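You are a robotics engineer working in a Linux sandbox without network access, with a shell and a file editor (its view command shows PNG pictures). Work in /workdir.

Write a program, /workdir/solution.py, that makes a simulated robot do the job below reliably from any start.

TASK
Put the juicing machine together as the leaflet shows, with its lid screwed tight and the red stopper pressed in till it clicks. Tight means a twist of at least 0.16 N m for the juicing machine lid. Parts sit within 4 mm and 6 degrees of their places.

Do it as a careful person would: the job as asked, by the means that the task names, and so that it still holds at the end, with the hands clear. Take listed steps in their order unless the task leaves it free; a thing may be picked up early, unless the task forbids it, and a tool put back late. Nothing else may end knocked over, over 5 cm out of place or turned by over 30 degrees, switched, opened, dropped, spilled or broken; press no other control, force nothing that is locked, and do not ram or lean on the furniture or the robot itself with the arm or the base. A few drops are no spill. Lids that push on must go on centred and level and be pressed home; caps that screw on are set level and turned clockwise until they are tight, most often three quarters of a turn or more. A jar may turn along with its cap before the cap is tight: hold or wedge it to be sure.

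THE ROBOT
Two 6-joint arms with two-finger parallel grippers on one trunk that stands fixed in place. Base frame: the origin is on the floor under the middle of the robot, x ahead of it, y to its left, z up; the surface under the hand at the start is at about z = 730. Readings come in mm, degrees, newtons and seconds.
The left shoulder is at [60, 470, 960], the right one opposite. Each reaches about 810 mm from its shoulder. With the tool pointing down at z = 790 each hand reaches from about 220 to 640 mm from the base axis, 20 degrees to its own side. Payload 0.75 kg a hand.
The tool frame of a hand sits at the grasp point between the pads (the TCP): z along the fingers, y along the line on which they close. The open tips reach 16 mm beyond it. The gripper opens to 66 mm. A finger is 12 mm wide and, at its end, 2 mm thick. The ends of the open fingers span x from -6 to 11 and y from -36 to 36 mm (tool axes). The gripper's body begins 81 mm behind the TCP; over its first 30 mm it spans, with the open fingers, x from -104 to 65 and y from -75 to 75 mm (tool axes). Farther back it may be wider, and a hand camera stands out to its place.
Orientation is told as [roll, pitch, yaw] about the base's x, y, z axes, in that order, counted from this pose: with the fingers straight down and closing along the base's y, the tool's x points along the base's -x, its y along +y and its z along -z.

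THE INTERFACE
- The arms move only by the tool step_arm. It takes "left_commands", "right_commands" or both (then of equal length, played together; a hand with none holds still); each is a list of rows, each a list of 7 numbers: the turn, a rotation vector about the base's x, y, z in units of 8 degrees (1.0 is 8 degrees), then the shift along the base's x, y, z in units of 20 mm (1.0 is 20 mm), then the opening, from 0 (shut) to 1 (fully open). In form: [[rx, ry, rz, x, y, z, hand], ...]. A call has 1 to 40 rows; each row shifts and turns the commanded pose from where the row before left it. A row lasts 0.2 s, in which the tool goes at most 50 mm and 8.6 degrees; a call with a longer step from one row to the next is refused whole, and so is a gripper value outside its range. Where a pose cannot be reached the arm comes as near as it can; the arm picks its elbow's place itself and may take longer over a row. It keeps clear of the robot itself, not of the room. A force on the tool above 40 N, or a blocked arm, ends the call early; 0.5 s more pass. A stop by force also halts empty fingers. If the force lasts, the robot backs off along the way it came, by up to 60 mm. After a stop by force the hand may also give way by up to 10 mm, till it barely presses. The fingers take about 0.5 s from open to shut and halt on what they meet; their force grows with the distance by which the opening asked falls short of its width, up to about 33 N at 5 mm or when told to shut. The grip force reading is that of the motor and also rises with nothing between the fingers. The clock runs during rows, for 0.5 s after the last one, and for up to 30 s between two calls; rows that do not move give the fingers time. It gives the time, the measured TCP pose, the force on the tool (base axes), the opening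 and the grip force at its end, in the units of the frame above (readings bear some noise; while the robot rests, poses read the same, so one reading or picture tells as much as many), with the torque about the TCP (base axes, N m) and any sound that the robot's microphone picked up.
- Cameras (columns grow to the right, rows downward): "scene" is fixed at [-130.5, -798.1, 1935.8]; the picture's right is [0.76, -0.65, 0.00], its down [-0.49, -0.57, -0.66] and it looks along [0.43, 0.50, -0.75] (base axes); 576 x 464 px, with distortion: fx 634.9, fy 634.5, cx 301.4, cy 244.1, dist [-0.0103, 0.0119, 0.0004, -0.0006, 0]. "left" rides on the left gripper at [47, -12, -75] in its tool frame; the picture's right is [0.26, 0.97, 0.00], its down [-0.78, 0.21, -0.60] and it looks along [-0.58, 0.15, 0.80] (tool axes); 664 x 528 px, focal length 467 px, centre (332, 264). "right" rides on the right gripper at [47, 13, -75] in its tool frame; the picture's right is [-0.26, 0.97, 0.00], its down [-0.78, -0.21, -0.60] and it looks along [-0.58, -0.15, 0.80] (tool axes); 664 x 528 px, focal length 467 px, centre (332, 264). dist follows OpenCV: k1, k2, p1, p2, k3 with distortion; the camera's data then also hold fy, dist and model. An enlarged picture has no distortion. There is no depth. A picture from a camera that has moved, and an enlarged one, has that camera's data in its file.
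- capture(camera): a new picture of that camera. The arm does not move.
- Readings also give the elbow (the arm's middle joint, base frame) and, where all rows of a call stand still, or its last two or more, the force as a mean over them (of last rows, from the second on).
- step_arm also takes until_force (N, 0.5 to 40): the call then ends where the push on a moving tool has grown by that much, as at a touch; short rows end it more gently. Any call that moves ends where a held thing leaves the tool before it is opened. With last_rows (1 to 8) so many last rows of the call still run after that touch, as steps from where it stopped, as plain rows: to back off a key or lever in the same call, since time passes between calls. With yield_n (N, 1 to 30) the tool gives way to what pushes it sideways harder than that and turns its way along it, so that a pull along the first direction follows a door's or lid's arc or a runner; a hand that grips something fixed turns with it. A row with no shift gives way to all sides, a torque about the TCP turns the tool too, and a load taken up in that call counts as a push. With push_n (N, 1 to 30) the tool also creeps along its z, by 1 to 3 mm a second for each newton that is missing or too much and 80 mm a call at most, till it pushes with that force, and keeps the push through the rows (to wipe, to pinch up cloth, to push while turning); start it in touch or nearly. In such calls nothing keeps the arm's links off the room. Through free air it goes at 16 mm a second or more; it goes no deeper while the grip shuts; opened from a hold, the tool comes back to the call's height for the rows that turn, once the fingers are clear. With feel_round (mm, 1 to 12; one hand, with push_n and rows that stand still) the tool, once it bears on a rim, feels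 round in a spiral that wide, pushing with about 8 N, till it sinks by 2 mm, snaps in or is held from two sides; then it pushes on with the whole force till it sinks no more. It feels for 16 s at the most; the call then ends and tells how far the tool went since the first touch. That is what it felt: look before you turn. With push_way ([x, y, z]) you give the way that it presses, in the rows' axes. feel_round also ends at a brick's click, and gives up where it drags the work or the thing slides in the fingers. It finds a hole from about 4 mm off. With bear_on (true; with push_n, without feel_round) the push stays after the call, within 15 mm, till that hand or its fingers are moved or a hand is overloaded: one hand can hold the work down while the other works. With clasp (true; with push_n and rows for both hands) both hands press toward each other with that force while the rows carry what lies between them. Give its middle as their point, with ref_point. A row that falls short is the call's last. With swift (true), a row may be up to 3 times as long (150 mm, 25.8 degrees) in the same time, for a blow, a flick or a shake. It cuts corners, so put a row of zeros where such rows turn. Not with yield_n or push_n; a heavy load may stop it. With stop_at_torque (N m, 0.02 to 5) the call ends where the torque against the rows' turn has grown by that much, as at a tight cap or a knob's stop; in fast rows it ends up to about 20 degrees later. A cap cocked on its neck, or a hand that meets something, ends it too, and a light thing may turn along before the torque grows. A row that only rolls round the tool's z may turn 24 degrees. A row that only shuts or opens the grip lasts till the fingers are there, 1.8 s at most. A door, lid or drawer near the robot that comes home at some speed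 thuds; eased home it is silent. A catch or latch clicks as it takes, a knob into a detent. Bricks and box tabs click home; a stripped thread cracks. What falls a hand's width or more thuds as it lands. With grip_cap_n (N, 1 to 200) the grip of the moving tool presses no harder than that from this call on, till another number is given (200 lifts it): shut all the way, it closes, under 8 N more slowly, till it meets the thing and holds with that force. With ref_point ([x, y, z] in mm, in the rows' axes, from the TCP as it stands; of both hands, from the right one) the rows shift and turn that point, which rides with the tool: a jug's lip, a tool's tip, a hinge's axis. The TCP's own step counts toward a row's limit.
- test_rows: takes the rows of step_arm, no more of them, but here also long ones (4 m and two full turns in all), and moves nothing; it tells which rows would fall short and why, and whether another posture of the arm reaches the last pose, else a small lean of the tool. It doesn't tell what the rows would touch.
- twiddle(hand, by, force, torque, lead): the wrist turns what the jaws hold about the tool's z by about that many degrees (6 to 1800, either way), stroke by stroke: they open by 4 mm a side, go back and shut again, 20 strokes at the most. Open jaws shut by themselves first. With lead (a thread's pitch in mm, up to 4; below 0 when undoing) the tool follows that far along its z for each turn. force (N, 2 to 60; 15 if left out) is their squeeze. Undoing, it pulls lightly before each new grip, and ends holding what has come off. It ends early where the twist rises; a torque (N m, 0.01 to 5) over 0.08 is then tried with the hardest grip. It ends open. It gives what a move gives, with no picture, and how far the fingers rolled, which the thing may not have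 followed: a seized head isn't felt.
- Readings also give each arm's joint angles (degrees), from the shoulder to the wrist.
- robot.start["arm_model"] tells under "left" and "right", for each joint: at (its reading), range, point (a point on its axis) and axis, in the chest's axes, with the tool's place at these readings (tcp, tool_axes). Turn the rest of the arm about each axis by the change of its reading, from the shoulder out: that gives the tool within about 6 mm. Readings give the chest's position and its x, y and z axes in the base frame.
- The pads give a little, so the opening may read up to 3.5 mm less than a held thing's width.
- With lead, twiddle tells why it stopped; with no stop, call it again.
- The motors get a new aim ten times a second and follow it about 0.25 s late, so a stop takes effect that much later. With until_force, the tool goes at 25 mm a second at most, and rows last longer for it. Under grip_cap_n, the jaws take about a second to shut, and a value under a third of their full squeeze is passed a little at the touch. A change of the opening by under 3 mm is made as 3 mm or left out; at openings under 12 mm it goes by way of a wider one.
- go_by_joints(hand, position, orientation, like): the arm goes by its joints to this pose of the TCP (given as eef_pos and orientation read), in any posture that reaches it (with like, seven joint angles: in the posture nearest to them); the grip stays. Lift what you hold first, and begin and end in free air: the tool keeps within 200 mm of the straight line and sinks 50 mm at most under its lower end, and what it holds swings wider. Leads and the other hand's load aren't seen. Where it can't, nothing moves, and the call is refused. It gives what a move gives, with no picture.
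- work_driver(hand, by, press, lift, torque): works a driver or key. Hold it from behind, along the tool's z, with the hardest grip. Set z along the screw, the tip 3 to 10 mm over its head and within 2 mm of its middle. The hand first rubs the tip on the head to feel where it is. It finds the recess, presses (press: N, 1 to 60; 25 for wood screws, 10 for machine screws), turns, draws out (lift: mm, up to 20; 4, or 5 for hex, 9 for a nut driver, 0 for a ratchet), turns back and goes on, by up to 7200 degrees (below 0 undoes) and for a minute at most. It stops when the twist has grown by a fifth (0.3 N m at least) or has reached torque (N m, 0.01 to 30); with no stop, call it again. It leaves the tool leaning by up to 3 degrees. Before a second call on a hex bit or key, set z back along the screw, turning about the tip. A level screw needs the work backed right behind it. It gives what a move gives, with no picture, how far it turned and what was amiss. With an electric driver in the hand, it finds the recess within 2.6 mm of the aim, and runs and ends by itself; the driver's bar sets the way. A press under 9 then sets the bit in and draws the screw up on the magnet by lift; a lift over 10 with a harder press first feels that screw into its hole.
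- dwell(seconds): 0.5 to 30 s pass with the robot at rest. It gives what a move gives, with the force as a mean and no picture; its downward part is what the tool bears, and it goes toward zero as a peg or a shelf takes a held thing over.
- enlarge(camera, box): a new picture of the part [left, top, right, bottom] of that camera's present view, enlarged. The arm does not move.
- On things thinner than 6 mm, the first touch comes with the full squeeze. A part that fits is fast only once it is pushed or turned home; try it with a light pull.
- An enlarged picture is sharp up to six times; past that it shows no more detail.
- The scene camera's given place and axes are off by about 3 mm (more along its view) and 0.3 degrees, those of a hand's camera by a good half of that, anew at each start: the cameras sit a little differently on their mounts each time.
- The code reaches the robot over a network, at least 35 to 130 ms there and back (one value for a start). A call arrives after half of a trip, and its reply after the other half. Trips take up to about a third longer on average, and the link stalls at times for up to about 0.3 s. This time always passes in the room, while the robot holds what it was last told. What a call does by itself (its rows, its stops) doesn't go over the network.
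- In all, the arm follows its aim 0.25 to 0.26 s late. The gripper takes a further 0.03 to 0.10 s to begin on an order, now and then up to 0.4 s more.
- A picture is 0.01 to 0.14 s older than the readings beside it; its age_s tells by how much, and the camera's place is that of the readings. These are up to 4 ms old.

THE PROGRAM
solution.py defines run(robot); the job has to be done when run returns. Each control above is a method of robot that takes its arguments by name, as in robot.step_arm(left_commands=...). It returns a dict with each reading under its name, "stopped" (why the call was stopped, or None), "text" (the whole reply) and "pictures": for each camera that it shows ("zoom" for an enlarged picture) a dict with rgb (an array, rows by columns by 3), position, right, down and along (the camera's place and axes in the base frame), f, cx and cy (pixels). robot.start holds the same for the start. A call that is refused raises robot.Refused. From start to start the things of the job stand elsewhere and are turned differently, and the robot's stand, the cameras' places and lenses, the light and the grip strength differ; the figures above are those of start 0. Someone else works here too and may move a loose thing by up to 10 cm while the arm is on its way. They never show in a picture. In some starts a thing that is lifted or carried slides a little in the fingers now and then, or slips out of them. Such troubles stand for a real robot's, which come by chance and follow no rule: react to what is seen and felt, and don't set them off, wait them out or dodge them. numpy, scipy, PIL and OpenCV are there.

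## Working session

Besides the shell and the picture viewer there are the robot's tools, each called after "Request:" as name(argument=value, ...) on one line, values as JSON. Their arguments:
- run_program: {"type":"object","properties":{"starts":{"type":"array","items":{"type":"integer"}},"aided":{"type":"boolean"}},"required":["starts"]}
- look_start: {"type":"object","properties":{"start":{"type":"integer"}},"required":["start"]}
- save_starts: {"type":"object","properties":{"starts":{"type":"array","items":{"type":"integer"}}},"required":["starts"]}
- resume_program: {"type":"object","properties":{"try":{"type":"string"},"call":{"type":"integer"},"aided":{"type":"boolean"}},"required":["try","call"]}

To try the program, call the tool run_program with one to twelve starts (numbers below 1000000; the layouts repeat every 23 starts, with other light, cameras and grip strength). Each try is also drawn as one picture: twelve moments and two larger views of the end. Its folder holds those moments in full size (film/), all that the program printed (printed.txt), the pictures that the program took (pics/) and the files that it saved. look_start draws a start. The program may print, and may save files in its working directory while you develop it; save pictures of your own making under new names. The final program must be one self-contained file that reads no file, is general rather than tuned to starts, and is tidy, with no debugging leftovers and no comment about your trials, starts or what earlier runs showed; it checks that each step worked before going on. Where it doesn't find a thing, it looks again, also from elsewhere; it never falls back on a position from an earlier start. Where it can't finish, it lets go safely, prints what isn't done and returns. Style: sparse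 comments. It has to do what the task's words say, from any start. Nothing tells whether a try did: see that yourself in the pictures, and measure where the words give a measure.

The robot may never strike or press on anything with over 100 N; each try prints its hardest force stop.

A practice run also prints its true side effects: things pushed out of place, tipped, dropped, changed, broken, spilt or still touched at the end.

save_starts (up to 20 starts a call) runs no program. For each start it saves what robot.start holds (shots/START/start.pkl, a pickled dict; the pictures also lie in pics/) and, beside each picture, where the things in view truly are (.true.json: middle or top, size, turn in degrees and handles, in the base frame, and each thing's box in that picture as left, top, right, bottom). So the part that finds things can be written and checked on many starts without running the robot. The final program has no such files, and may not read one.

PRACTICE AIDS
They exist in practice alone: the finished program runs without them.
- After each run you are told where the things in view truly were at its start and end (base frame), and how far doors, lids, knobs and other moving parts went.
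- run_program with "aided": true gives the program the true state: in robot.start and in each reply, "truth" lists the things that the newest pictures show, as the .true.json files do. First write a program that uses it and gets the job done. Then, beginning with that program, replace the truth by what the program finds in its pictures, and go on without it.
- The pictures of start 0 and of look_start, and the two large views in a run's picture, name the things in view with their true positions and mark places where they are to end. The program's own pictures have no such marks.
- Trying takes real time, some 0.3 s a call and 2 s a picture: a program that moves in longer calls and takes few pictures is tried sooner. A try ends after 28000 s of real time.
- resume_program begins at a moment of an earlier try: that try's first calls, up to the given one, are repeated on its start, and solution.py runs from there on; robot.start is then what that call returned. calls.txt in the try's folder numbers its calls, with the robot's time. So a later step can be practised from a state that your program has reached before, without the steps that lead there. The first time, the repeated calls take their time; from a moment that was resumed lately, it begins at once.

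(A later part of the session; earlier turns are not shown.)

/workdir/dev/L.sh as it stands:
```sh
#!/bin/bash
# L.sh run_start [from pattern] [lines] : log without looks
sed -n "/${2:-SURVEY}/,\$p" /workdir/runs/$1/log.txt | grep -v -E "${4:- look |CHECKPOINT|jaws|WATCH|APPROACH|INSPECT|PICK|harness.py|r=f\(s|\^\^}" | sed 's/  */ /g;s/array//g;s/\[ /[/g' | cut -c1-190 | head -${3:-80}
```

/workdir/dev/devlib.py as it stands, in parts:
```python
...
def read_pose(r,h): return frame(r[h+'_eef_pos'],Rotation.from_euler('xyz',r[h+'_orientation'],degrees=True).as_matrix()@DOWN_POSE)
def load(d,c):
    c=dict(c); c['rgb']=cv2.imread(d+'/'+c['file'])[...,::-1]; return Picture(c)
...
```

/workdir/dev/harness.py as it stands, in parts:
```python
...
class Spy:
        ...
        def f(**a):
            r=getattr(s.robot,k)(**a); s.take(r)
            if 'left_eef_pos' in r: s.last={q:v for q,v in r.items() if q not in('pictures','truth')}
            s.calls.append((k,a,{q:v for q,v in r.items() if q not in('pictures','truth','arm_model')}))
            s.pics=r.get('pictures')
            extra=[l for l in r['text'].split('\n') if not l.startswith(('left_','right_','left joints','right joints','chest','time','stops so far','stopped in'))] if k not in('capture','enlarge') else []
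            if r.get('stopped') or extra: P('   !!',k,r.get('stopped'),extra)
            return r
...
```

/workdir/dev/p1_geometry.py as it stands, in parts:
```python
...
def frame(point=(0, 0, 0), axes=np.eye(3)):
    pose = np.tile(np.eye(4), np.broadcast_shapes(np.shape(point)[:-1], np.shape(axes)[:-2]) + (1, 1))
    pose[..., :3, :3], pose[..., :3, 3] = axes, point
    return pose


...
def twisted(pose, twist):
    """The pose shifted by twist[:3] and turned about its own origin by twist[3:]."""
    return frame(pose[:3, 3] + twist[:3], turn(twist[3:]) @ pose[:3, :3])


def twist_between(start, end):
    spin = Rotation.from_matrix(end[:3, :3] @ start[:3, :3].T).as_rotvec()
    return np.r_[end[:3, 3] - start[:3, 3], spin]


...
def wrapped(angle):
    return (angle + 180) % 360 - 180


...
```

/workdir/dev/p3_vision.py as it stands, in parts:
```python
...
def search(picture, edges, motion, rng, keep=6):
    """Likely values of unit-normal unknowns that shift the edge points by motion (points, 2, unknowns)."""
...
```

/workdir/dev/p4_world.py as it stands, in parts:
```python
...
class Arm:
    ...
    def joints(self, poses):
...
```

```bash
cd /workdir; cat > /tmp/r.py <<'E'
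import sys; sys.path.insert(0,'/workdir/dev')
from harness import *
for run in ('041_start16','041_start2','041_start3','041_start8'):
  c=pickle.load(open('/workdir/runs/%s/calls.pkl'%run,'rb')); _,old=pickle.load(open('/workdir/runs/%s/ck_end.pkl'%run,'rb'))
  st=pickle.load(open('/workdir/shots/%s/start.pkl'%run.split('start')[1],'rb'))
  for h in('left','right'):
    arm=old.world.arms[h]
    for mode in (0,1):
        p=read_pose(st,h); out=[[],[]]; phase=0; sh=[]
        if mode: p=frame(p[:3,3],DOWN_POSE)
        for n,(k,a,r) in enumerate(c):
            if k!='step_arm': continue
            for row in a.get(h+'_commands',[]):
                row=np.array(row); p=twisted(p,np.r_[row[3:6]*20,row[:3]*8*DEG])
            if h+'_commands' not in a: continue
            if r['stopped'] or 'out of reach' in r['text']: p=read_pose(r,h); phase=1
            if len(a[h+'_commands'])>8: out[phase].append(wrapped(arm.joints(p)-arm.joints(read_pose(r,h)))); sh+=[twist_between(read_pose(r,h),p)[:3]]*(1-phase)
        print(run,h,mode,np.std(out[0],0).round(1),np.mean(sh,0).round(1),'| after stop',np.std(out[1],0).round(1) if out[1] and mode else '')
E
python3 /tmp/r.py
```

```text
041_start16 left 0 [0.4 0.9 1.  0.8 1.1 0.7] [ 1.4 -0.5 -0.4] | after stop 
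041_start16 left 1 [0.2 0.8 0.6 0.4 0.4 0.5] [ 1.4 -0.5 -0.4] | after stop [0.4 1.3 1.8 1.  1.3 0.9]
041_start16 right 0 [0.5 0.6 0.6 0.9 0.6 0.7] [ 0.2  0.6 -0.7] | after stop 
041_start16 right 1 [0.3 0.7 0.6 0.3 0.4 0.2] [ 0.2  0.6 -0.7] | after stop [1.  2.2 3.6 1.9 3.4 2. ]
041_start2 left 0 [0.5 1.  0.9 1.1 0.9 0.9] [ 1.6 -1.1 -0.9] | after stop 
041_start2 left 1 [0.2 1.  0.7 0.5 0.4 0.5] [ 1.6 -1.1 -0.9] | after stop [0.5 1.2 1.6 1.5 1.5 1.6]
041_start2 right 0 [0.3 0.5 0.4 0.5 0.6 0.5] [0.5 0.8 0.9] | after stop 
041_start2 right 1 [0.2 0.6 0.6 0.3 0.4 0.3] [0.5 0.8 0.9] | after stop [1.1 1.6 2.8 2.4 2.7 2.5]
041_start3 left 0 [0.3 0.9 1.2 0.7 1.3 0.8] [ 0.9 -1.1 -1.6] | after stop 
041_start3 left 1 [0.2 0.9 0.9 0.7 0.6 0.9] [ 0.9 -1.1 -1.6] | after stop 
041_start3 right 0 [0.4 0.8 0.9 0.7 0.9 0.5] [ 1.  -0.5 -1.1] | after stop 
041_start3 right 1 [0.3 0.8 0.7 0.2 0.4 0.4] [ 1.  -0.5 -1.1] | after stop [0.5 1.5 1.5 1.4 1.7 1.6]
041_start8 left 0 [0.3 1.2 1.4 0.8 1.4 0.9] [-0.4  0.3 -0.8] | after stop 
041_start8 left 1 [0.2 1.  1.1 0.4 0.8 0.7] [-0.4  0.3 -0.8] | after stop 
041_start8 right 0 [0.4 1.  1.  0.7 0.9 0.6] [ 0.1 -0.   1.4] | after stop 
041_start8 right 1 [0.2 0.9 0.7 0.2 0.4 0.3] [ 0.1 -0.   1.4] | after stop [0.4 1.8 1.5 0.8 1.5 1.3]
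```

```bash
cd /workdir; X=" look |CHECKPOINT|WATCH|APPROACH|INSPECT|PICK|jaws|nudge"; dev/L.sh 041_start7 "INSTALL seal" 75 "$X" | grep -v "strain\|reach left .-\?[01]\." | sed -n '6,42p' | cut -c1-150; grep -E "seal" runs/041_start16/log.txt | sed 's/  */ /g' | sed -n '5,22p' | cut -c1-150
```

```text
 438 #379 LOWER left
 445 #383 held seal 0.60 in base [2.8 -0.8] z 240.5 off 2.9 z 100.5 tilt 1.4 F [-4.1 6.2 -2.5] | true in base [5.8 -1.2] z [240. 260.] tilt 1 yaw -48
 450 #390 held seal 0.52 in base [-0.5 -0.9] z 192.8 off 1.1 z 52.8 tilt 0.5 F [4.5 -5.6 0.6] | true in base [1.8 -1.6] z [193. 213.] tilt 1 yaw -47
 458 #400 held seal 0.61 in base [1.1 -2.5] z 191.1 off 2.9 z 51.1 tilt 0.8 F [-0.9 -0.3 -2.9] | true in base [3.9 -2.4] z [191. 211.] tilt 2 yaw -48
 460 #404 held seal 0.58 in base [-0.3 -0.6] z 193.0 off 0.8 z 53.0 tilt 0.5 F [0. -0.6 -2.2] | true in base [1.7 -0.6] z [193. 213.] tilt 1 yaw -48
 469 #416 held seal 0.60 in base [-1.8 -1.9] z 186.5 off 2.7 z 46.5 tilt 1.2 F [3.2 -5.4 0.4] | true in base [0.8 -1.7] z [185. 206.] tilt 3 yaw -45
 472 #422 held seal 0.55 in base [1.4 -2.1] z 192.2 off 2.4 z 52.2 tilt 1.8 F [1.1 -1.6 1.6] | true in base [3.9 -2.4] z [191. 213.] tilt 4 yaw -45
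 482 #434 held seal 0.78 in base [-1.5 0.3] z 161.4 off 1.4 z 21.4 tilt 1.7 F [2. -2.4 -0.6] | true in base [0.6 0.3] z [161. 181.] tilt 2 yaw -45
 485 #440 held seal 0.80 in base [-0.5 -1. ] z 162.4 off 1.2 z 22.4 tilt 0.5 F [-1.4 1.7 -2.3] | true in base [1.8 -1.6] z [162. 182.] tilt 1 yaw -45
 492 #449 held seal 0.78 in base [0.9 -2. ] z 165.2 off 2.4 z 25.2 tilt 0.8 F [1.9 -2.1 -2.6] | true in base [2.9 -2.5] z [165. 185.] tilt 1 yaw -46
 494 #454 held seal 0.75 in base [-1.9 -1.4] z 161.0 off 2.4 z 21.0 tilt 0.7 F [4.5 -5.6 0.1] | true in base [0.8 -1.7] z [161. 180.] tilt 1 yaw -45
 499 #458 SAY setback: the left hand falls short reach:204 < lower:304 < bring:529 < install:562 < persist:600
 500 #459 SET_ASIDE left
 521 #468 RELEASE left
 524 #470 INSTALL seal
 532 #474 choose seal cost 9.0 z at pick [-0. 0. -1.] put [-0. 0. -1.] [362. 40. 897.]
 538 #478 free seal 0.74 in base [-106.5 295.9] z -0.5 | true in base [-106.4 294.1] z [0. 19.] tilt 0 yaw -174
 541 #482 free seal 0.70 in base [-106.4 296. ] z -0.5 | true in base [-106.4 294.1] z [0. 19.] tilt 0 yaw -174
 550 #491 held seal 0.57 in base [-105.3 293.3] z 28.0 F [0.2 0.2 -3. ] | true in base [-105.2 292.2] z [30. 49.] tilt 0 yaw -174
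 550 #491 LOWER left
 556 #495 held seal 0.67 in base [3.3 -1.4] z 241.2 off 3.4 z 101.2 tilt 2.0 F [-4.6 7.2 -2.3] | true in base [5.8 -1.2] z [241. 261.] tilt 2 yaw -119
 561 #501 held seal 0.62 in base [-0.4 -0.9] z 192.6 off 1.1 z 52.6 tilt 0.2 F [1.4 -2.4 1.6] | true in base [1.8 -1.6] z [192. 212.] tilt 1 yaw -119
 575 #518 held seal 0.77 in base [0.1 -2.1] z 160.9 off 2.1 z 20.9 tilt 0.9 F [0.9 -1.1 -1. ] | true in base [2.9 -2.5] z [161. 181.] tilt 1 yaw -119
 580 #525 held seal 0.77 in base [-0.7 -0.7] z 161.1 off 1.1 z 21.1 tilt 0.4 F [3.4 -4.3 0.7] | true in base [1.7 -0.6] z [161. 181.] tilt 1 yaw -119
 585 #533 held seal 0.79 in base [-0.1 -0.2] z 152.5 off 0.3 z 12.5 tilt 0.4 F [2.5 -4. -3.4] | true in base [2.7 -0.5] z [152. 172.] tilt 1 yaw -119
 585 #533 RELEASE left
 588 #535 LOCATE seal
 588 #538 free seal 0.82 in base [-0.1 -0.3] z 152.8 off 0.4 z 12.8 tilt 0.4 | true in base [2.7 -0.5] z [152. 172.] tilt 1 yaw -119
 588 #538 PRESS seal
 593 #543 free seal 0.75 in base [-0.1 -0.3] z 152.8 off 0.4 z 12.8 tilt 0.4 | true in base [2.7 -0.5] z [152. 172.] tilt 1 yaw -119
 614 #559 LOCATE seal
 614 #562 free seal 0.79 in base [-0.7 -0.2] z 140.3 off 0.6 z 0.3 tilt 0.4 | true in base [1.7 -0.6] z [140. 159.] tilt 0 yaw -119
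 614 #562 TRUTH seal: true in base [1.7 -0.6] z [140. 159.] tilt 0 yaw -119;
 614 #562 INSTALL cage
 618 #565 choose cage cost 10.6 z at pick [0.11 0.39 -0.91] put [-0.17 0.37 -0.91] [314. 13. 944.]
 629 #571 free cage 0.82 in base [311.8 -231. ] z 5.0 | true in base [315.8 -229.1] z [5. 67.] tilt 0 yaw 1
 634 #575 reach right [0.2 0.4 0.9] [0.5 -0.1 -0. ]
 40 #22 choose seal cost 0.2 z at pick [-0. -0. -1.]
 44 #23 PICK right seal
 44 #23 APPROACH right seal
 49 #25 look right sieve:72 right:52 seal:80
 49 #26 look scene sieve:76 seal:81 right:45
 49 #26 free seal 0.81 in base [-193. -320.9] z -0.1 | true in base [-189.5 -321.4] z [ 0. 19.] tilt 0 yaw -157
 52 #29 look right seal:0 right:0
 52 #30 look scene sieve:76 seal:1 right:50
 52 #30 free seal 0.01 in base [-193. -320.9] z -0.1 | true in base [-219.7 -390.7] z [ 0. 19.] tilt 0 yaw -157
 52 #30 SAY setback: the seal is not where it was approach:233 < pick:239 < move:472 < make_room:459 < persist:600
 52 #30 INSPECT right seal
 60 #33 look right base:46 beake:64 sieve:74 cage:50 stopp:43 right:61 seal?0
 60 #34 look right base:46 beake:62 sieve:75 cage:54 stopp:45 right:62 seal:81
 60 #34 MOVE seal right
 60 #34 choose seal cost 0.4 z at pick [-0.1 -0.1 -0.99]
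 62 #35 PICK right seal
 62 #35 APPROACH right seal
 64 #37 look right sieve:70 right:45 seal:80
```

```bash
cd /workdir; cat > /tmp/r.py <<'E'
import sys; sys.path.insert(0,'/workdir/dev')
from harness import *
for s in (2,3,6,7,8,9,13,16):
  run='041_start%d'%s
  c=pickle.load(open('/workdir/runs/%s/calls.pkl'%run,'rb')); _,old=pickle.load(open('/workdir/runs/%s/ck_end.pkl'%run,'rb'))
  st=pickle.load(open('/workdir/shots/%s/start.pkl'%s,'rb'))
  for h in('left','right'):
    arm=old.world.arms[h]; p=frame(read_pose(st,h)[:3,3],DOWN_POSE); q0=arm.joints(read_pose(st,h)); D=[]
    for n,(k,a,r) in enumerate(c):
        if k!='step_arm' or h+'_commands' not in a: continue
        rows=a[h+'_commands']
        for row in rows:
            row=np.array(row); p=twisted(p,np.r_[row[3:6]*20,row[:3]*8*DEG])
        if r['stopped'] or 'out of reach' in r['text']: break
        q=arm.joints(read_pose(r,h))
        if len(rows)<=3 and abs(r[h+'_force'][2])<7 and r[h+'_grasp_force']<2: D.append((q-q0,wrapped(arm.joints(p)-q),q))
        q0=q
    dq,lag,q=map(np.array,zip(*D)); o=[]
    for j in range(5):
        up,dn=(dq[:,j]>.1)&(dq[:,j]<2),(dq[:,j]<-.1)&(dq[:,j]>-2)
        o.append('%.2f/%+.1f(%d)'%((np.median(lag[up,j])-np.median(lag[dn,j]))/2,(np.median(lag[up,j])+np.median(lag[dn,j]))/2,min(up.sum(),dn.sum())) if min(up.sum(),dn.sum())>1 else '-')
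    print(s,h,*o)
E
python3 /tmp/r.py;  dev/L.sh 041_start7 "INSTALL seal" 110 " look |CHECKPOINT|WATCH|APPROACH|INSPECT|PICK|jaws" | awk '$1>=450 && $1<=470 || $1>=485 && $1<=499' | cut -c1-100
```

```text
2 left 0.31/-0.1(4) 1.12/-0.4(4) 0.14/-0.2(10) 0.06/-0.4(9) -0.03/-1.0(11)
2 right - 0.83/-0.6(2) 0.19/-0.1(4) 0.34/-0.3(3) 0.08/-0.8(3)
3 left 0.16/-0.0(2) 0.88/-0.2(5) -0.13/-0.1(9) 0.24/+0.1(5) -0.24/-1.0(6)
3 right 0.05/-0.0(6) 0.71/-0.6(8) 0.39/+0.4(15) 0.13/-0.0(12) -0.13/-1.3(12)
6 left 0.13/+0.1(2) 0.61/-0.8(5) 0.21/+0.7(7) 0.24/-0.4(5) 0.19/-1.4(7)
6 right 0.05/+0.1(3) 0.93/-0.8(6) 0.15/+0.1(9) 0.05/+0.1(7) 0.11/-0.8(9)
7 left - 0.90/-0.3(3) -0.02/-0.0(5) - -0.16/-0.9(5)
7 right 0.30/-0.0(3) 0.83/-0.9(9) 0.27/+0.0(11) 0.02/+0.2(15) 0.16/-1.0(9)
8 left - 0.91/-1.0(6) 0.14/+0.7(7) 0.17/-0.2(7) -0.20/-1.6(7)
8 right 0.17/+0.0(5) 0.81/-1.0(10) 0.46/+0.5(15) 0.07/-0.0(18) 0.12/-1.1(18)
9 left 0.27/-0.2(2) 0.86/-0.4(5) 0.22/-0.2(8) 0.06/-0.0(8) -0.15/-0.8(7)
9 right 0.22/+0.0(7) 0.88/-0.8(9) 0.13/-0.3(15) -0.01/-0.3(14) 0.16/-0.6(17)
13 left - 0.85/+0.0(3) 0.33/-0.0(7) -0.05/+0.2(10) 0.10/-1.2(8)
13 right 0.11/+0.1(4) 0.70/-0.6(8) 0.43/+0.2(12) 0.07/-0.2(12) 0.14/-0.9(11)
16 left 0.01/+0.0(4) 1.04/-0.6(6) -0.04/+0.5(10) -0.08/-0.0(8) 0.00/-1.1(11)
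16 right 0.15/+0.0(2) - 0.23/-0.1(4) 0.25/+0.2(3) 0.24/-1.0(4)
 450 #387 reach left [1. -0.3 -0.2] [0.2 0.1 -0.2]
 450 #390 held seal 0.52 in base [-0.5 -0.9] z 192.8 off 1.1 z 52.8 tilt 0.5 F [4.5 -5.6 0.6] | true
 455 #394 reach left [1.2 -0.1 0.3] [0.7 -0.3 0.2]
 456 #395 nudge left z 215.1 [-0.4 1.8 -2.5] [1.3 0.2 0.2] [4.1 -4.3 1.5]
 457 #396 nudge left z 215.2 [-0.5 0.9 -5.6] [0.7 0.5 0.2] [-1.8 2.7 -1.9]
 458 #400 held seal 0.61 in base [1.1 -2.5] z 191.1 off 2.9 z 51.1 tilt 0.8 F [-0.9 -0.3 -2.9] | tru
 460 #401 reach left [0.4 -0.2 -0.5] [0.3 -0.5 0.1]
 460 #404 held seal 0.58 in base [-0.3 -0.6] z 193.0 off 0.8 z 53.0 tilt 0.5 F [0. -0.6 -2.2] | true
 464 #408 reach left [0.2 0.2 1.3] [0.1 0.4 0.1]
 465 #409 nudge left z 210.0 [0.9 -0.8 1.4] [0.1 0.4 0.1] [4.9 -6.1 -0.1]
 466 #410 nudge left z 207.2 [0.5 -0.5 -0.2] [0.4 0.6 0.2] [3.6 -6. 1.8]
 467 #411 nudge left z 207.5 [1. -1.8 -3.5] [-0.1 0.4 0.2] [-2.6 2. -1.6]
 468 #412 nudge left z 207.8 [1.1 0.3 -6.9] [0.6 0.5 -0. ] [1.2 -1.2 0.5]
 469 #416 held seal 0.60 in base [-1.8 -1.9] z 186.5 off 2.7 z 46.5 tilt 1.2 F [3.2 -5.4 0.4] | true
 485 #437 reach left [1. -0. 1.] [0.3 -0.2 0.1]
 485 #440 held seal 0.80 in base [-0.5 -1. ] z 162.4 off 1.2 z 22.4 tilt 0.5 F [-1.4 1.7 -2.3] | tru
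 490 #444 reach left [1.6 -0.6 1.2] [0.7 -0.1 0.2]
 491 #445 nudge left z 191.4 [0.3 1. -7.7] [0.9 0.2 0.2] [-2.8 3.1 0.2]
 492 #449 held seal 0.78 in base [0.9 -2. ] z 165.2 off 2.4 z 25.2 tilt 0.8 F [1.9 -2.1 -2.6] | true
 494 #451 reach left [1.3 -0.4 1.2] [0.6 -0. -0.3]
 494 #454 held seal 0.75 in base [-1.9 -1.4] z 161.0 off 2.4 z 21.0 tilt 0.7 F [4.5 -5.6 0.1] | true
 499 #458 SAY setback: the left hand falls short reach:204 < lower:304 < bring:529 < install:562 < p
```

```bash
cd /workdir; cat > /tmp/r.py <<'E'
import sys; sys.path.insert(0,'/workdir/dev')
from harness import *
s=7;h='left'; run='041_start%d'%s
c=pickle.load(open('/workdir/runs/%s/calls.pkl'%run,'rb')); _,old=pickle.load(open('/workdir/runs/%s/ck_end.pkl'%run,'rb'))
st=pickle.load(open('/workdir/shots/%s/start.pkl'%s,'rb'))
arm=old.world.arms[h]; p=frame(read_pose(st,h)[:3,3],DOWN_POSE); q0=arm.joints(read_pose(st,h)); a0=q0
for n,(k,a,r) in enumerate(c[:459]):
    if k!='step_arm' or h+'_commands' not in a: continue
    rows=a[h+'_commands']
    for row in rows:
        row=np.array(row); p=twisted(p,np.r_[row[3:6]*20,row[:3]*8*DEG])
    if r['stopped'] or 'out of reach' in r['text']: p=read_pose(r,h)
    q=arm.joints(read_pose(r,h)); a1=arm.joints(p)
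    if n>433: print(n+1,len(rows),'cmd',(a1-a0)[[0,1,2,4]],'moved',(q-q0)[[0,1,2,4]],'lag',(a1-q)[[0,1,2,4]],r['left_eef_pos'][2])
    q0,a0=q,a1
print(q)
E
python3 /tmp/r.py
```

```text
435 2 cmd [ 0.95 -0.03 -0.41  0.17] moved [ 0.94  0.03 -0.02  0.15] lag [-0.61 -2.5   3.11 -3.59] 921.7
436 2 cmd [-0.21  0.01 -0.3  -0.74] moved [-0.15 -0.05  0.06 -0.92] lag [-0.67 -2.45  2.75 -3.42] 921.8
437 2 cmd [ 0.01 -0.01 -0.29  0.5 ] moved [ 0.    0.04 -0.16  0.45] lag [-0.67 -2.49  2.61 -3.37] 922.4
441 2 cmd [-0.    0.01  0.95 -0.82] moved [ 0.03 -0.03 -0.04 -0.34] lag [-0.7  -2.45  3.6  -3.85] 922.9
442 2 cmd [-0.01  0.01  0.59 -0.49] moved [-0.03 -0.03  1.05 -0.78] lag [-0.68 -2.42  3.15 -3.56] 917.7
443 2 cmd [ 0.01 -0.   -0.44  0.33] moved [ 0.02 -0.02 -0.01  0.1 ] lag [-0.7  -2.41  2.72 -3.32] 917.9
444 2 cmd [ 0.01  0.   -0.34  0.08] moved [-0.03 -0.07  0.   -0.03] lag [-0.67 -2.34  2.37 -3.2 ] 918.6
445 2 cmd [ 0.    1.   -0.87  0.59] moved [-0.04  0.05 -1.01  0.67] lag [-0.62 -1.39  2.51 -3.28] 923.3
446 3 cmd [ 0.02 -1.55  0.06 -0.11] moved [ 0.09 -0.03 -0.23  0.27] lag [-0.68 -2.91  2.8  -3.67] 924.8
450 2 cmd [-0.24 -0.01  0.38  0.67] moved [-0.16 -0.27  0.29  0.02] lag [-0.77 -2.64  2.89 -3.03] 925.6
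451 2 cmd [-0.01 -0.    0.93 -1.13] moved [-0.07 -0.02  0.89 -0.84] lag [-0.71 -2.62  2.92 -3.31] 921.3
455 2 cmd [ 0.01 -0.01  0.46 -0.31] moved [ 0.    0.    0.25 -0.01] lag [-0.71 -2.62  3.13 -3.61] 919.9
456 2 cmd [-0.    0.    0.34 -0.48] moved [-0.01 -0.02  0.11 -0.22] lag [-0.7  -2.6   3.37 -3.86] 919.5
457 2 cmd [ 0.    0.72 -1.68  1.45] moved [-0.01 -0.04 -0.53  0.65] lag [-0.69 -1.83  2.21 -3.06] 922.6
458 2 cmd [-0.    0.74 -0.72  0.41] moved [ 0.01  0.04 -0.88  0.54] lag [-0.7  -1.13  2.37 -3.19] 926.9
459 3 cmd [ 0.09 -0.8   0.12 -0.08] moved [ 0.   -0.04 -0.2   0.3 ] lag [-0.61 -1.9   2.69 -3.58] 928.2
[-52.84  45.2   54.04  -4.85  78.64  46.3 ]
```

```bash
cd /workdir; cat > /tmp/r.py <<'E'
import re,glob,collections
for d in sorted(glob.glob('/workdir/runs/041_start*')):
    miss=collections.Counter(); ev=[]; done=set(); held=None; n=0
    for l in open(d+'/log.txt'):
        w=l.split()
        if 'CHECKPOINT' in l: done.add(w[-1][:5])
        if ' PICK ' in l: pass
        if len(w)>3 and w[2]=='look':
            n+=1
            for m in re.finditer(r'(\w+):(\d+)',l):
                b,s=m.group(1),int(m.group(2))
                if s<13:
                    miss[b]+=1
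                    if b not in done: ev.append('%s%s%s(%s)'%(b,'*'*(miss[b]-1),w[1],w[3][0]))
                elif s>25: miss[b]=0
    print(d[-7:],n,len(ev),' '.join(ev[:22]))
E
python3 /tmp/r.py | cut -c1-420
```

```text
_start1 214 176 base#19(r) right#19(r) base#145(l) cage#145(l) base*#163(r) base**#164(l) cage*#164(l) base***#165(s) cup#165(s) base****#169(r) cup*#169(r) base*****#170(l) cage**#170(l) base******#171(s) cup#171(s) base*******#181(r) base********#182(l) base*********#183(s) cup#183(s) base**********#186(l) base***********#187(r) cup#187(r)
start13 311 55 stopp#74(s) stopp*#81(s) stopp**#88(s) stopp#127(s) stopp*#133(s) stopp**#138(s) base#141(l) cage#141(l) seal#142(s) base#146(l) base#156(l) base#160(l) base#184(r) hoppe#241(r) auger#248(r) cage#275(l) right#277(r) cage*#293(l) pushe#300(r) seal#301(l) cage#301(l) seal#315(l)
start16 353 40 seal#29(r) right#29(r) seal*#30(s) base#241(r) right#241(r) base#259(r) stopp#272(l) stopp#287(l) stopp*#340(l) right#340(l) hoppe#341(r) base#377(l) left#377(l) auger#393(r) auger*#417(r) left#417(r) auger**#420(r) left#420(r) seal#431(r) left#431(r) auger***#436(r) left#436(r)
_start2 380 51 base#178(r) sieve#178(r) stopp#178(r) right#178(r) base#241(l) cage#241(l) base#249(l) cage*#249(l) base#259(l) base#263(l) right#273(r) base#289(l) base#299(l) base#312(l) base#316(l) auger#351(r) auger#378(r) auger*#395(r) auger**#404(r) seal#422(r) auger***#422(r) left#422(r)
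_start3 346 72 base#116(r) stopp#129(l) base#132(s) base#138(s) base*#143(s) stopp#145(r) right#145(r) base**#146(l) stopp*#146(l) right#149(r) base***#150(l) stopp**#150(l) base****#151(s) base#160(l) stopp***#160(l) base*#161(s) base**#164(l) stopp****#164(l) base***#166(s) strai#174(r) right#174(r) base#187(l)
_start4 251 89 stopp#53(s) stopp*#58(s) stopp**#65(s) cup#71(s) stopp#71(s) stopp#74(s) stopp*#77(s) stopp**#80(s) stopp***#83(s) stopp****#86(s) stopp*****#92(s) stopp******#95(r) stopp*******#96(r) stopp********#101(s) stopp*********#105(s) stopp**********#112(s) base#139(r) cup#139(r) seal#139(r) stopp***********#143(r) stopp************#144(r) stopp*************#148(r)
_start6 328 57 right#106(l) base#107(r) cup#107(r) seal#107(r) right*#107(r) right#134(r) base#135(l) cage#135(l) base#139(l) base#152(l) base#156(l) stopp#167(s) stopp*#173(r) base#182(r) base#191(r) base#205(r) base#209(r) base#222(r) base#252(l) right#252(l) hoppe#253(r) left#253(r)
_start7 437 78 cage#25(r) cage*#29(r) cage**#35(r) pushe#112(r) cage#129(l) cage#146(l) cage*#153(l) cage**#166(l) cage***#170(l) base#194(r) sieve#199(l) base#210(r) base#216(r) base#241(r) base#263(r) right#263(r) base#269(r) left#314(l) right#317(l) auger#318(r) right#325(l) auger*#326(r)
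_start8 323 31 base#133(r) base#149(r) base#155(r) lid#215(s) lid#221(s) lid*#229(s) left#232(r) auger#238(r) hoppe#238(r) auger#251(r) auger#256(r) hoppe#256(r) auger#268(r) strai#282(r) right#282(r) right#294(r) right#348(l) right#350(l) right#366(l) right#426(r) pushe#537(l) left#537(l)
_start9 307 30 stopp#114(r) stopp*#115(s) stopp**#120(s) stopp***#125(s) base#128(l) base#133(l) base#146(l) base#150(l) hoppe#228(r) stopp#229(s) hoppe*#236(r) base#279(s) base#286(s) base#302(s) base#307(s) seal#317(l) right#325(l) right#327(l) right#347(l) stopp#396(l) stopp#400(l) right#405(r)
```

```bash
cd /workdir; cat > /tmp/r.py <<'E'
import sys; sys.path.insert(0,'/workdir/dev')
from harness import *
c=pickle.load(open('/workdir/runs/041_start1/calls.pkl','rb'))
for n,h in ((140,'right'),(144,'left')):
    k,a,r=c[n-1]; prev=[x for x in c[:n-1] if x[0]=='step_arm'][-1][2]; p=read_pose(prev,h); o=[]
    for i,row in enumerate(a[h+'_commands']):
        row=np.array(row); p=twisted(p,np.r_[row[3:6]*20,row[:3]*8*DEG])
        if i%3==0: o.append(str(p[:3,3].round().astype(int)))
    print(h,*o)
E
python3 /tmp/r.py; cat > /tmp/r2.py <<'E'
import re,glob,collections
for d in sorted(glob.glob('/workdir/runs/041_start*')):
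    L=open(d+'/log.txt').read().split('\n'); best=0; out=collections.defaultdict(list); part=None; low=False
    for l in L:
        w=l.split()
        if len(w)<3: continue
        if w[2]=='INSTALL': part=w[3]
        if w[2]=='LOWER': low=True; best=0; continue
        if w[2]=='look':
            m=re.search(r'base[:?](\d+)',l); best=max(best,int(m.group(1)) if m else 0)
        if w[2]=='held' and low: out[part].append(best); low=False
    print(d[-7:],' '.join('%s:%d'%(k[:3],min(v)) for k,v in out.items()))
E
python3 /tmp/r2.py
```

```text
right [ 303 -118  972] [ 356 -177  968] [ 399 -256  967] [ 421 -342  971] [ 424 -372  973]
left [298  59 952] [243  71 932] [193  94 913] [155 121 900] [130 150 891] [114 176 887] [105 196 887] [ 99 208 891]
_start1 cup:4 bea:3
start13 cup:58 bea:52 sie:52 bow:58 sea:40 cag:39 str:46 aug:59 lid:64 hop:69 pus:43 sto:45
start16 cup:82 bea:50 sie:43 bow:55 sea:45 cag:45 str:46 aug:54 lid:62 hop:58 pus:0 sto:56
_start2 cup:29 bea:48 sie:67 bow:56 sea:41 cag:40 str:42 aug:62 lid:71 hop:64 pus:0 sto:36
_start3 cup:54 bea:25 sie:49 bow:61 sea:37 cag:36 str:37 aug:41 lid:43 hop:58 pus:0 sto:64
_start4 cup:55 bea:49 sie:49 bow:56 sea:33 cag:43 str:40 aug:54 lid:61
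_start6 cup:49 bea:33 sie:39 bow:44 sea:35 cag:40 str:45 aug:57 lid:57 hop:66 pus:0 sto:52
_start7 cup:57 bea:35 sie:26 bow:53 sea:39 cag:56 str:43 aug:57 lid:63 hop:38 pus:0 sto:49
_start8 cup:69 bea:49 sie:44 bow:58 sea:36 cag:45 str:46 aug:55 lid:66 hop:77 pus:55 sto:59
_start9 cup:68 bea:46 sie:42 bow:43 sea:36 cag:43 str:46 aug:48 lid:60 hop:62 pus:48 sto:54
```

```bash
cd /workdir; for d in runs/041_start* runs/039_start*; do echo -n "$(basename $d): "; awk '/INSPECT/{p=substr($NF,1,5); w=1; next} w==1 && / look /{ w=0; if (match($0, p "[?][0-9]+")) printf "%s@%s ", substr($0,RSTART,RLENGTH), $1 }' $d/log.txt; echo; done; dev/L.sh 041_start6 "INSTALL cage" 32 " look |CHECKPOINT|WATCH|APPROACH|PICK|jaws|nudge|reach" | sed -n 3,14p | cut -c1-150;  dev/L.sh 041_start7 "INSTALL bowl" 32 " look |CHECKPOINT|WATCH|APPROACH|PICK|jaws|nudge|reach" | sed -n 3,14p | cut -c1-150
```

```text
041_start1: 
041_start13: 
041_start16: seal?0@60 stopp?0@969 
041_start2: seal?0@93 
041_start3: 
041_start4: 
041_start6: cage?0@476 
041_start7: stopp?0@1074 
041_start8: 
041_start9: 
039_start0: 
039_start13: 
039_start16: 
039_start17: bowl?0@309 bowl?0@324 bowl?0@339 bowl?0@354 bowl?0@369 
039_start4: 
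039_start5: 
 443 #372 choose cage cost 9.5 z at pick [0. -0. -1.] put [-0. -0. -1.] [306. -55. 945.]
 452 #377 free cage 0.60 in base [267.2 -233.6] z 5.4 | true in base [269. -233.2] z [5. 67.] tilt 0 yaw 5
 458 #383 free cage 0.60 in base [267.2 -233.6] z 5.3 | true in base [269. -233.2] z [5. 67.] tilt 0 yaw 5
 463 #388 held cage 0.65 in base [266. -238.2] z 28.9 F [-0.6 -0.1 -2.8] | true in base [267.4 -238.3] z [28. 91.] tilt 1 yaw 2
 463 #388 LOWER right
 466 #389 !! step_arm stopped in row 6 (right hand): the held thing left the tool; the commanded pose is now the measured one []
 466 #389 SAY setback: the right arm was stopped in row 6 (right hand): the held thing left the tool; the commanded pose is now the measured one check
 467 #390 DROPPED right
 467 #390 RELEASE right
 470 #392 INSTALL cage
 470 #392 INSPECT right cage
 476 #396 choose cage cost 9.5 z at pick [0. -0. -1.] put [-0. -0. -1.] [305. -54. 945.]
 327 #273 choose bowl cost 0.0 z at pick [0.03 -0. -1. ] put [0.02 0. -1. ] [300. 45. 950.]
 338 #279 free bowl 0.62 in base [222.9 396.2] z 5.1 | true in base [220.7 399. ] z [5. 90.] tilt 0 yaw 1
 343 #285 free bowl 0.59 in base [222.9 396.2] z 5.2 | true in base [220.7 399. ] z [5. 90.] tilt 0 yaw 1
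 352 #292 !! step_arm stopped in row 6 (left hand): the held thing left the tool; the commanded pose is now the measured one []
 352 #292 SAY setback: the left arm was stopped in row 6 (left hand): the held thing left the tool; the commanded pose is now the measured one check:2
 354 #293 DROPPED left
 354 #293 RELEASE left
 357 #295 INSTALL bowl
 357 #295 INSPECT left bowl
 362 #299 choose bowl cost 0.0 z at pick [0.03 -0. -1. ] put [0.02 0. -1. ] [300. 46. 950.]
 367 #303 free bowl 0.57 in base [220. 394.6] z 4.6 | true in base [217.9 396.8] z [5. 90.] tilt 0 yaw -2
 371 #307 free bowl 0.55 in base [220.1 394.7] z 4.6 | true in base [217.9 396.8] z [5. 90.] tilt 0 yaw -2
```

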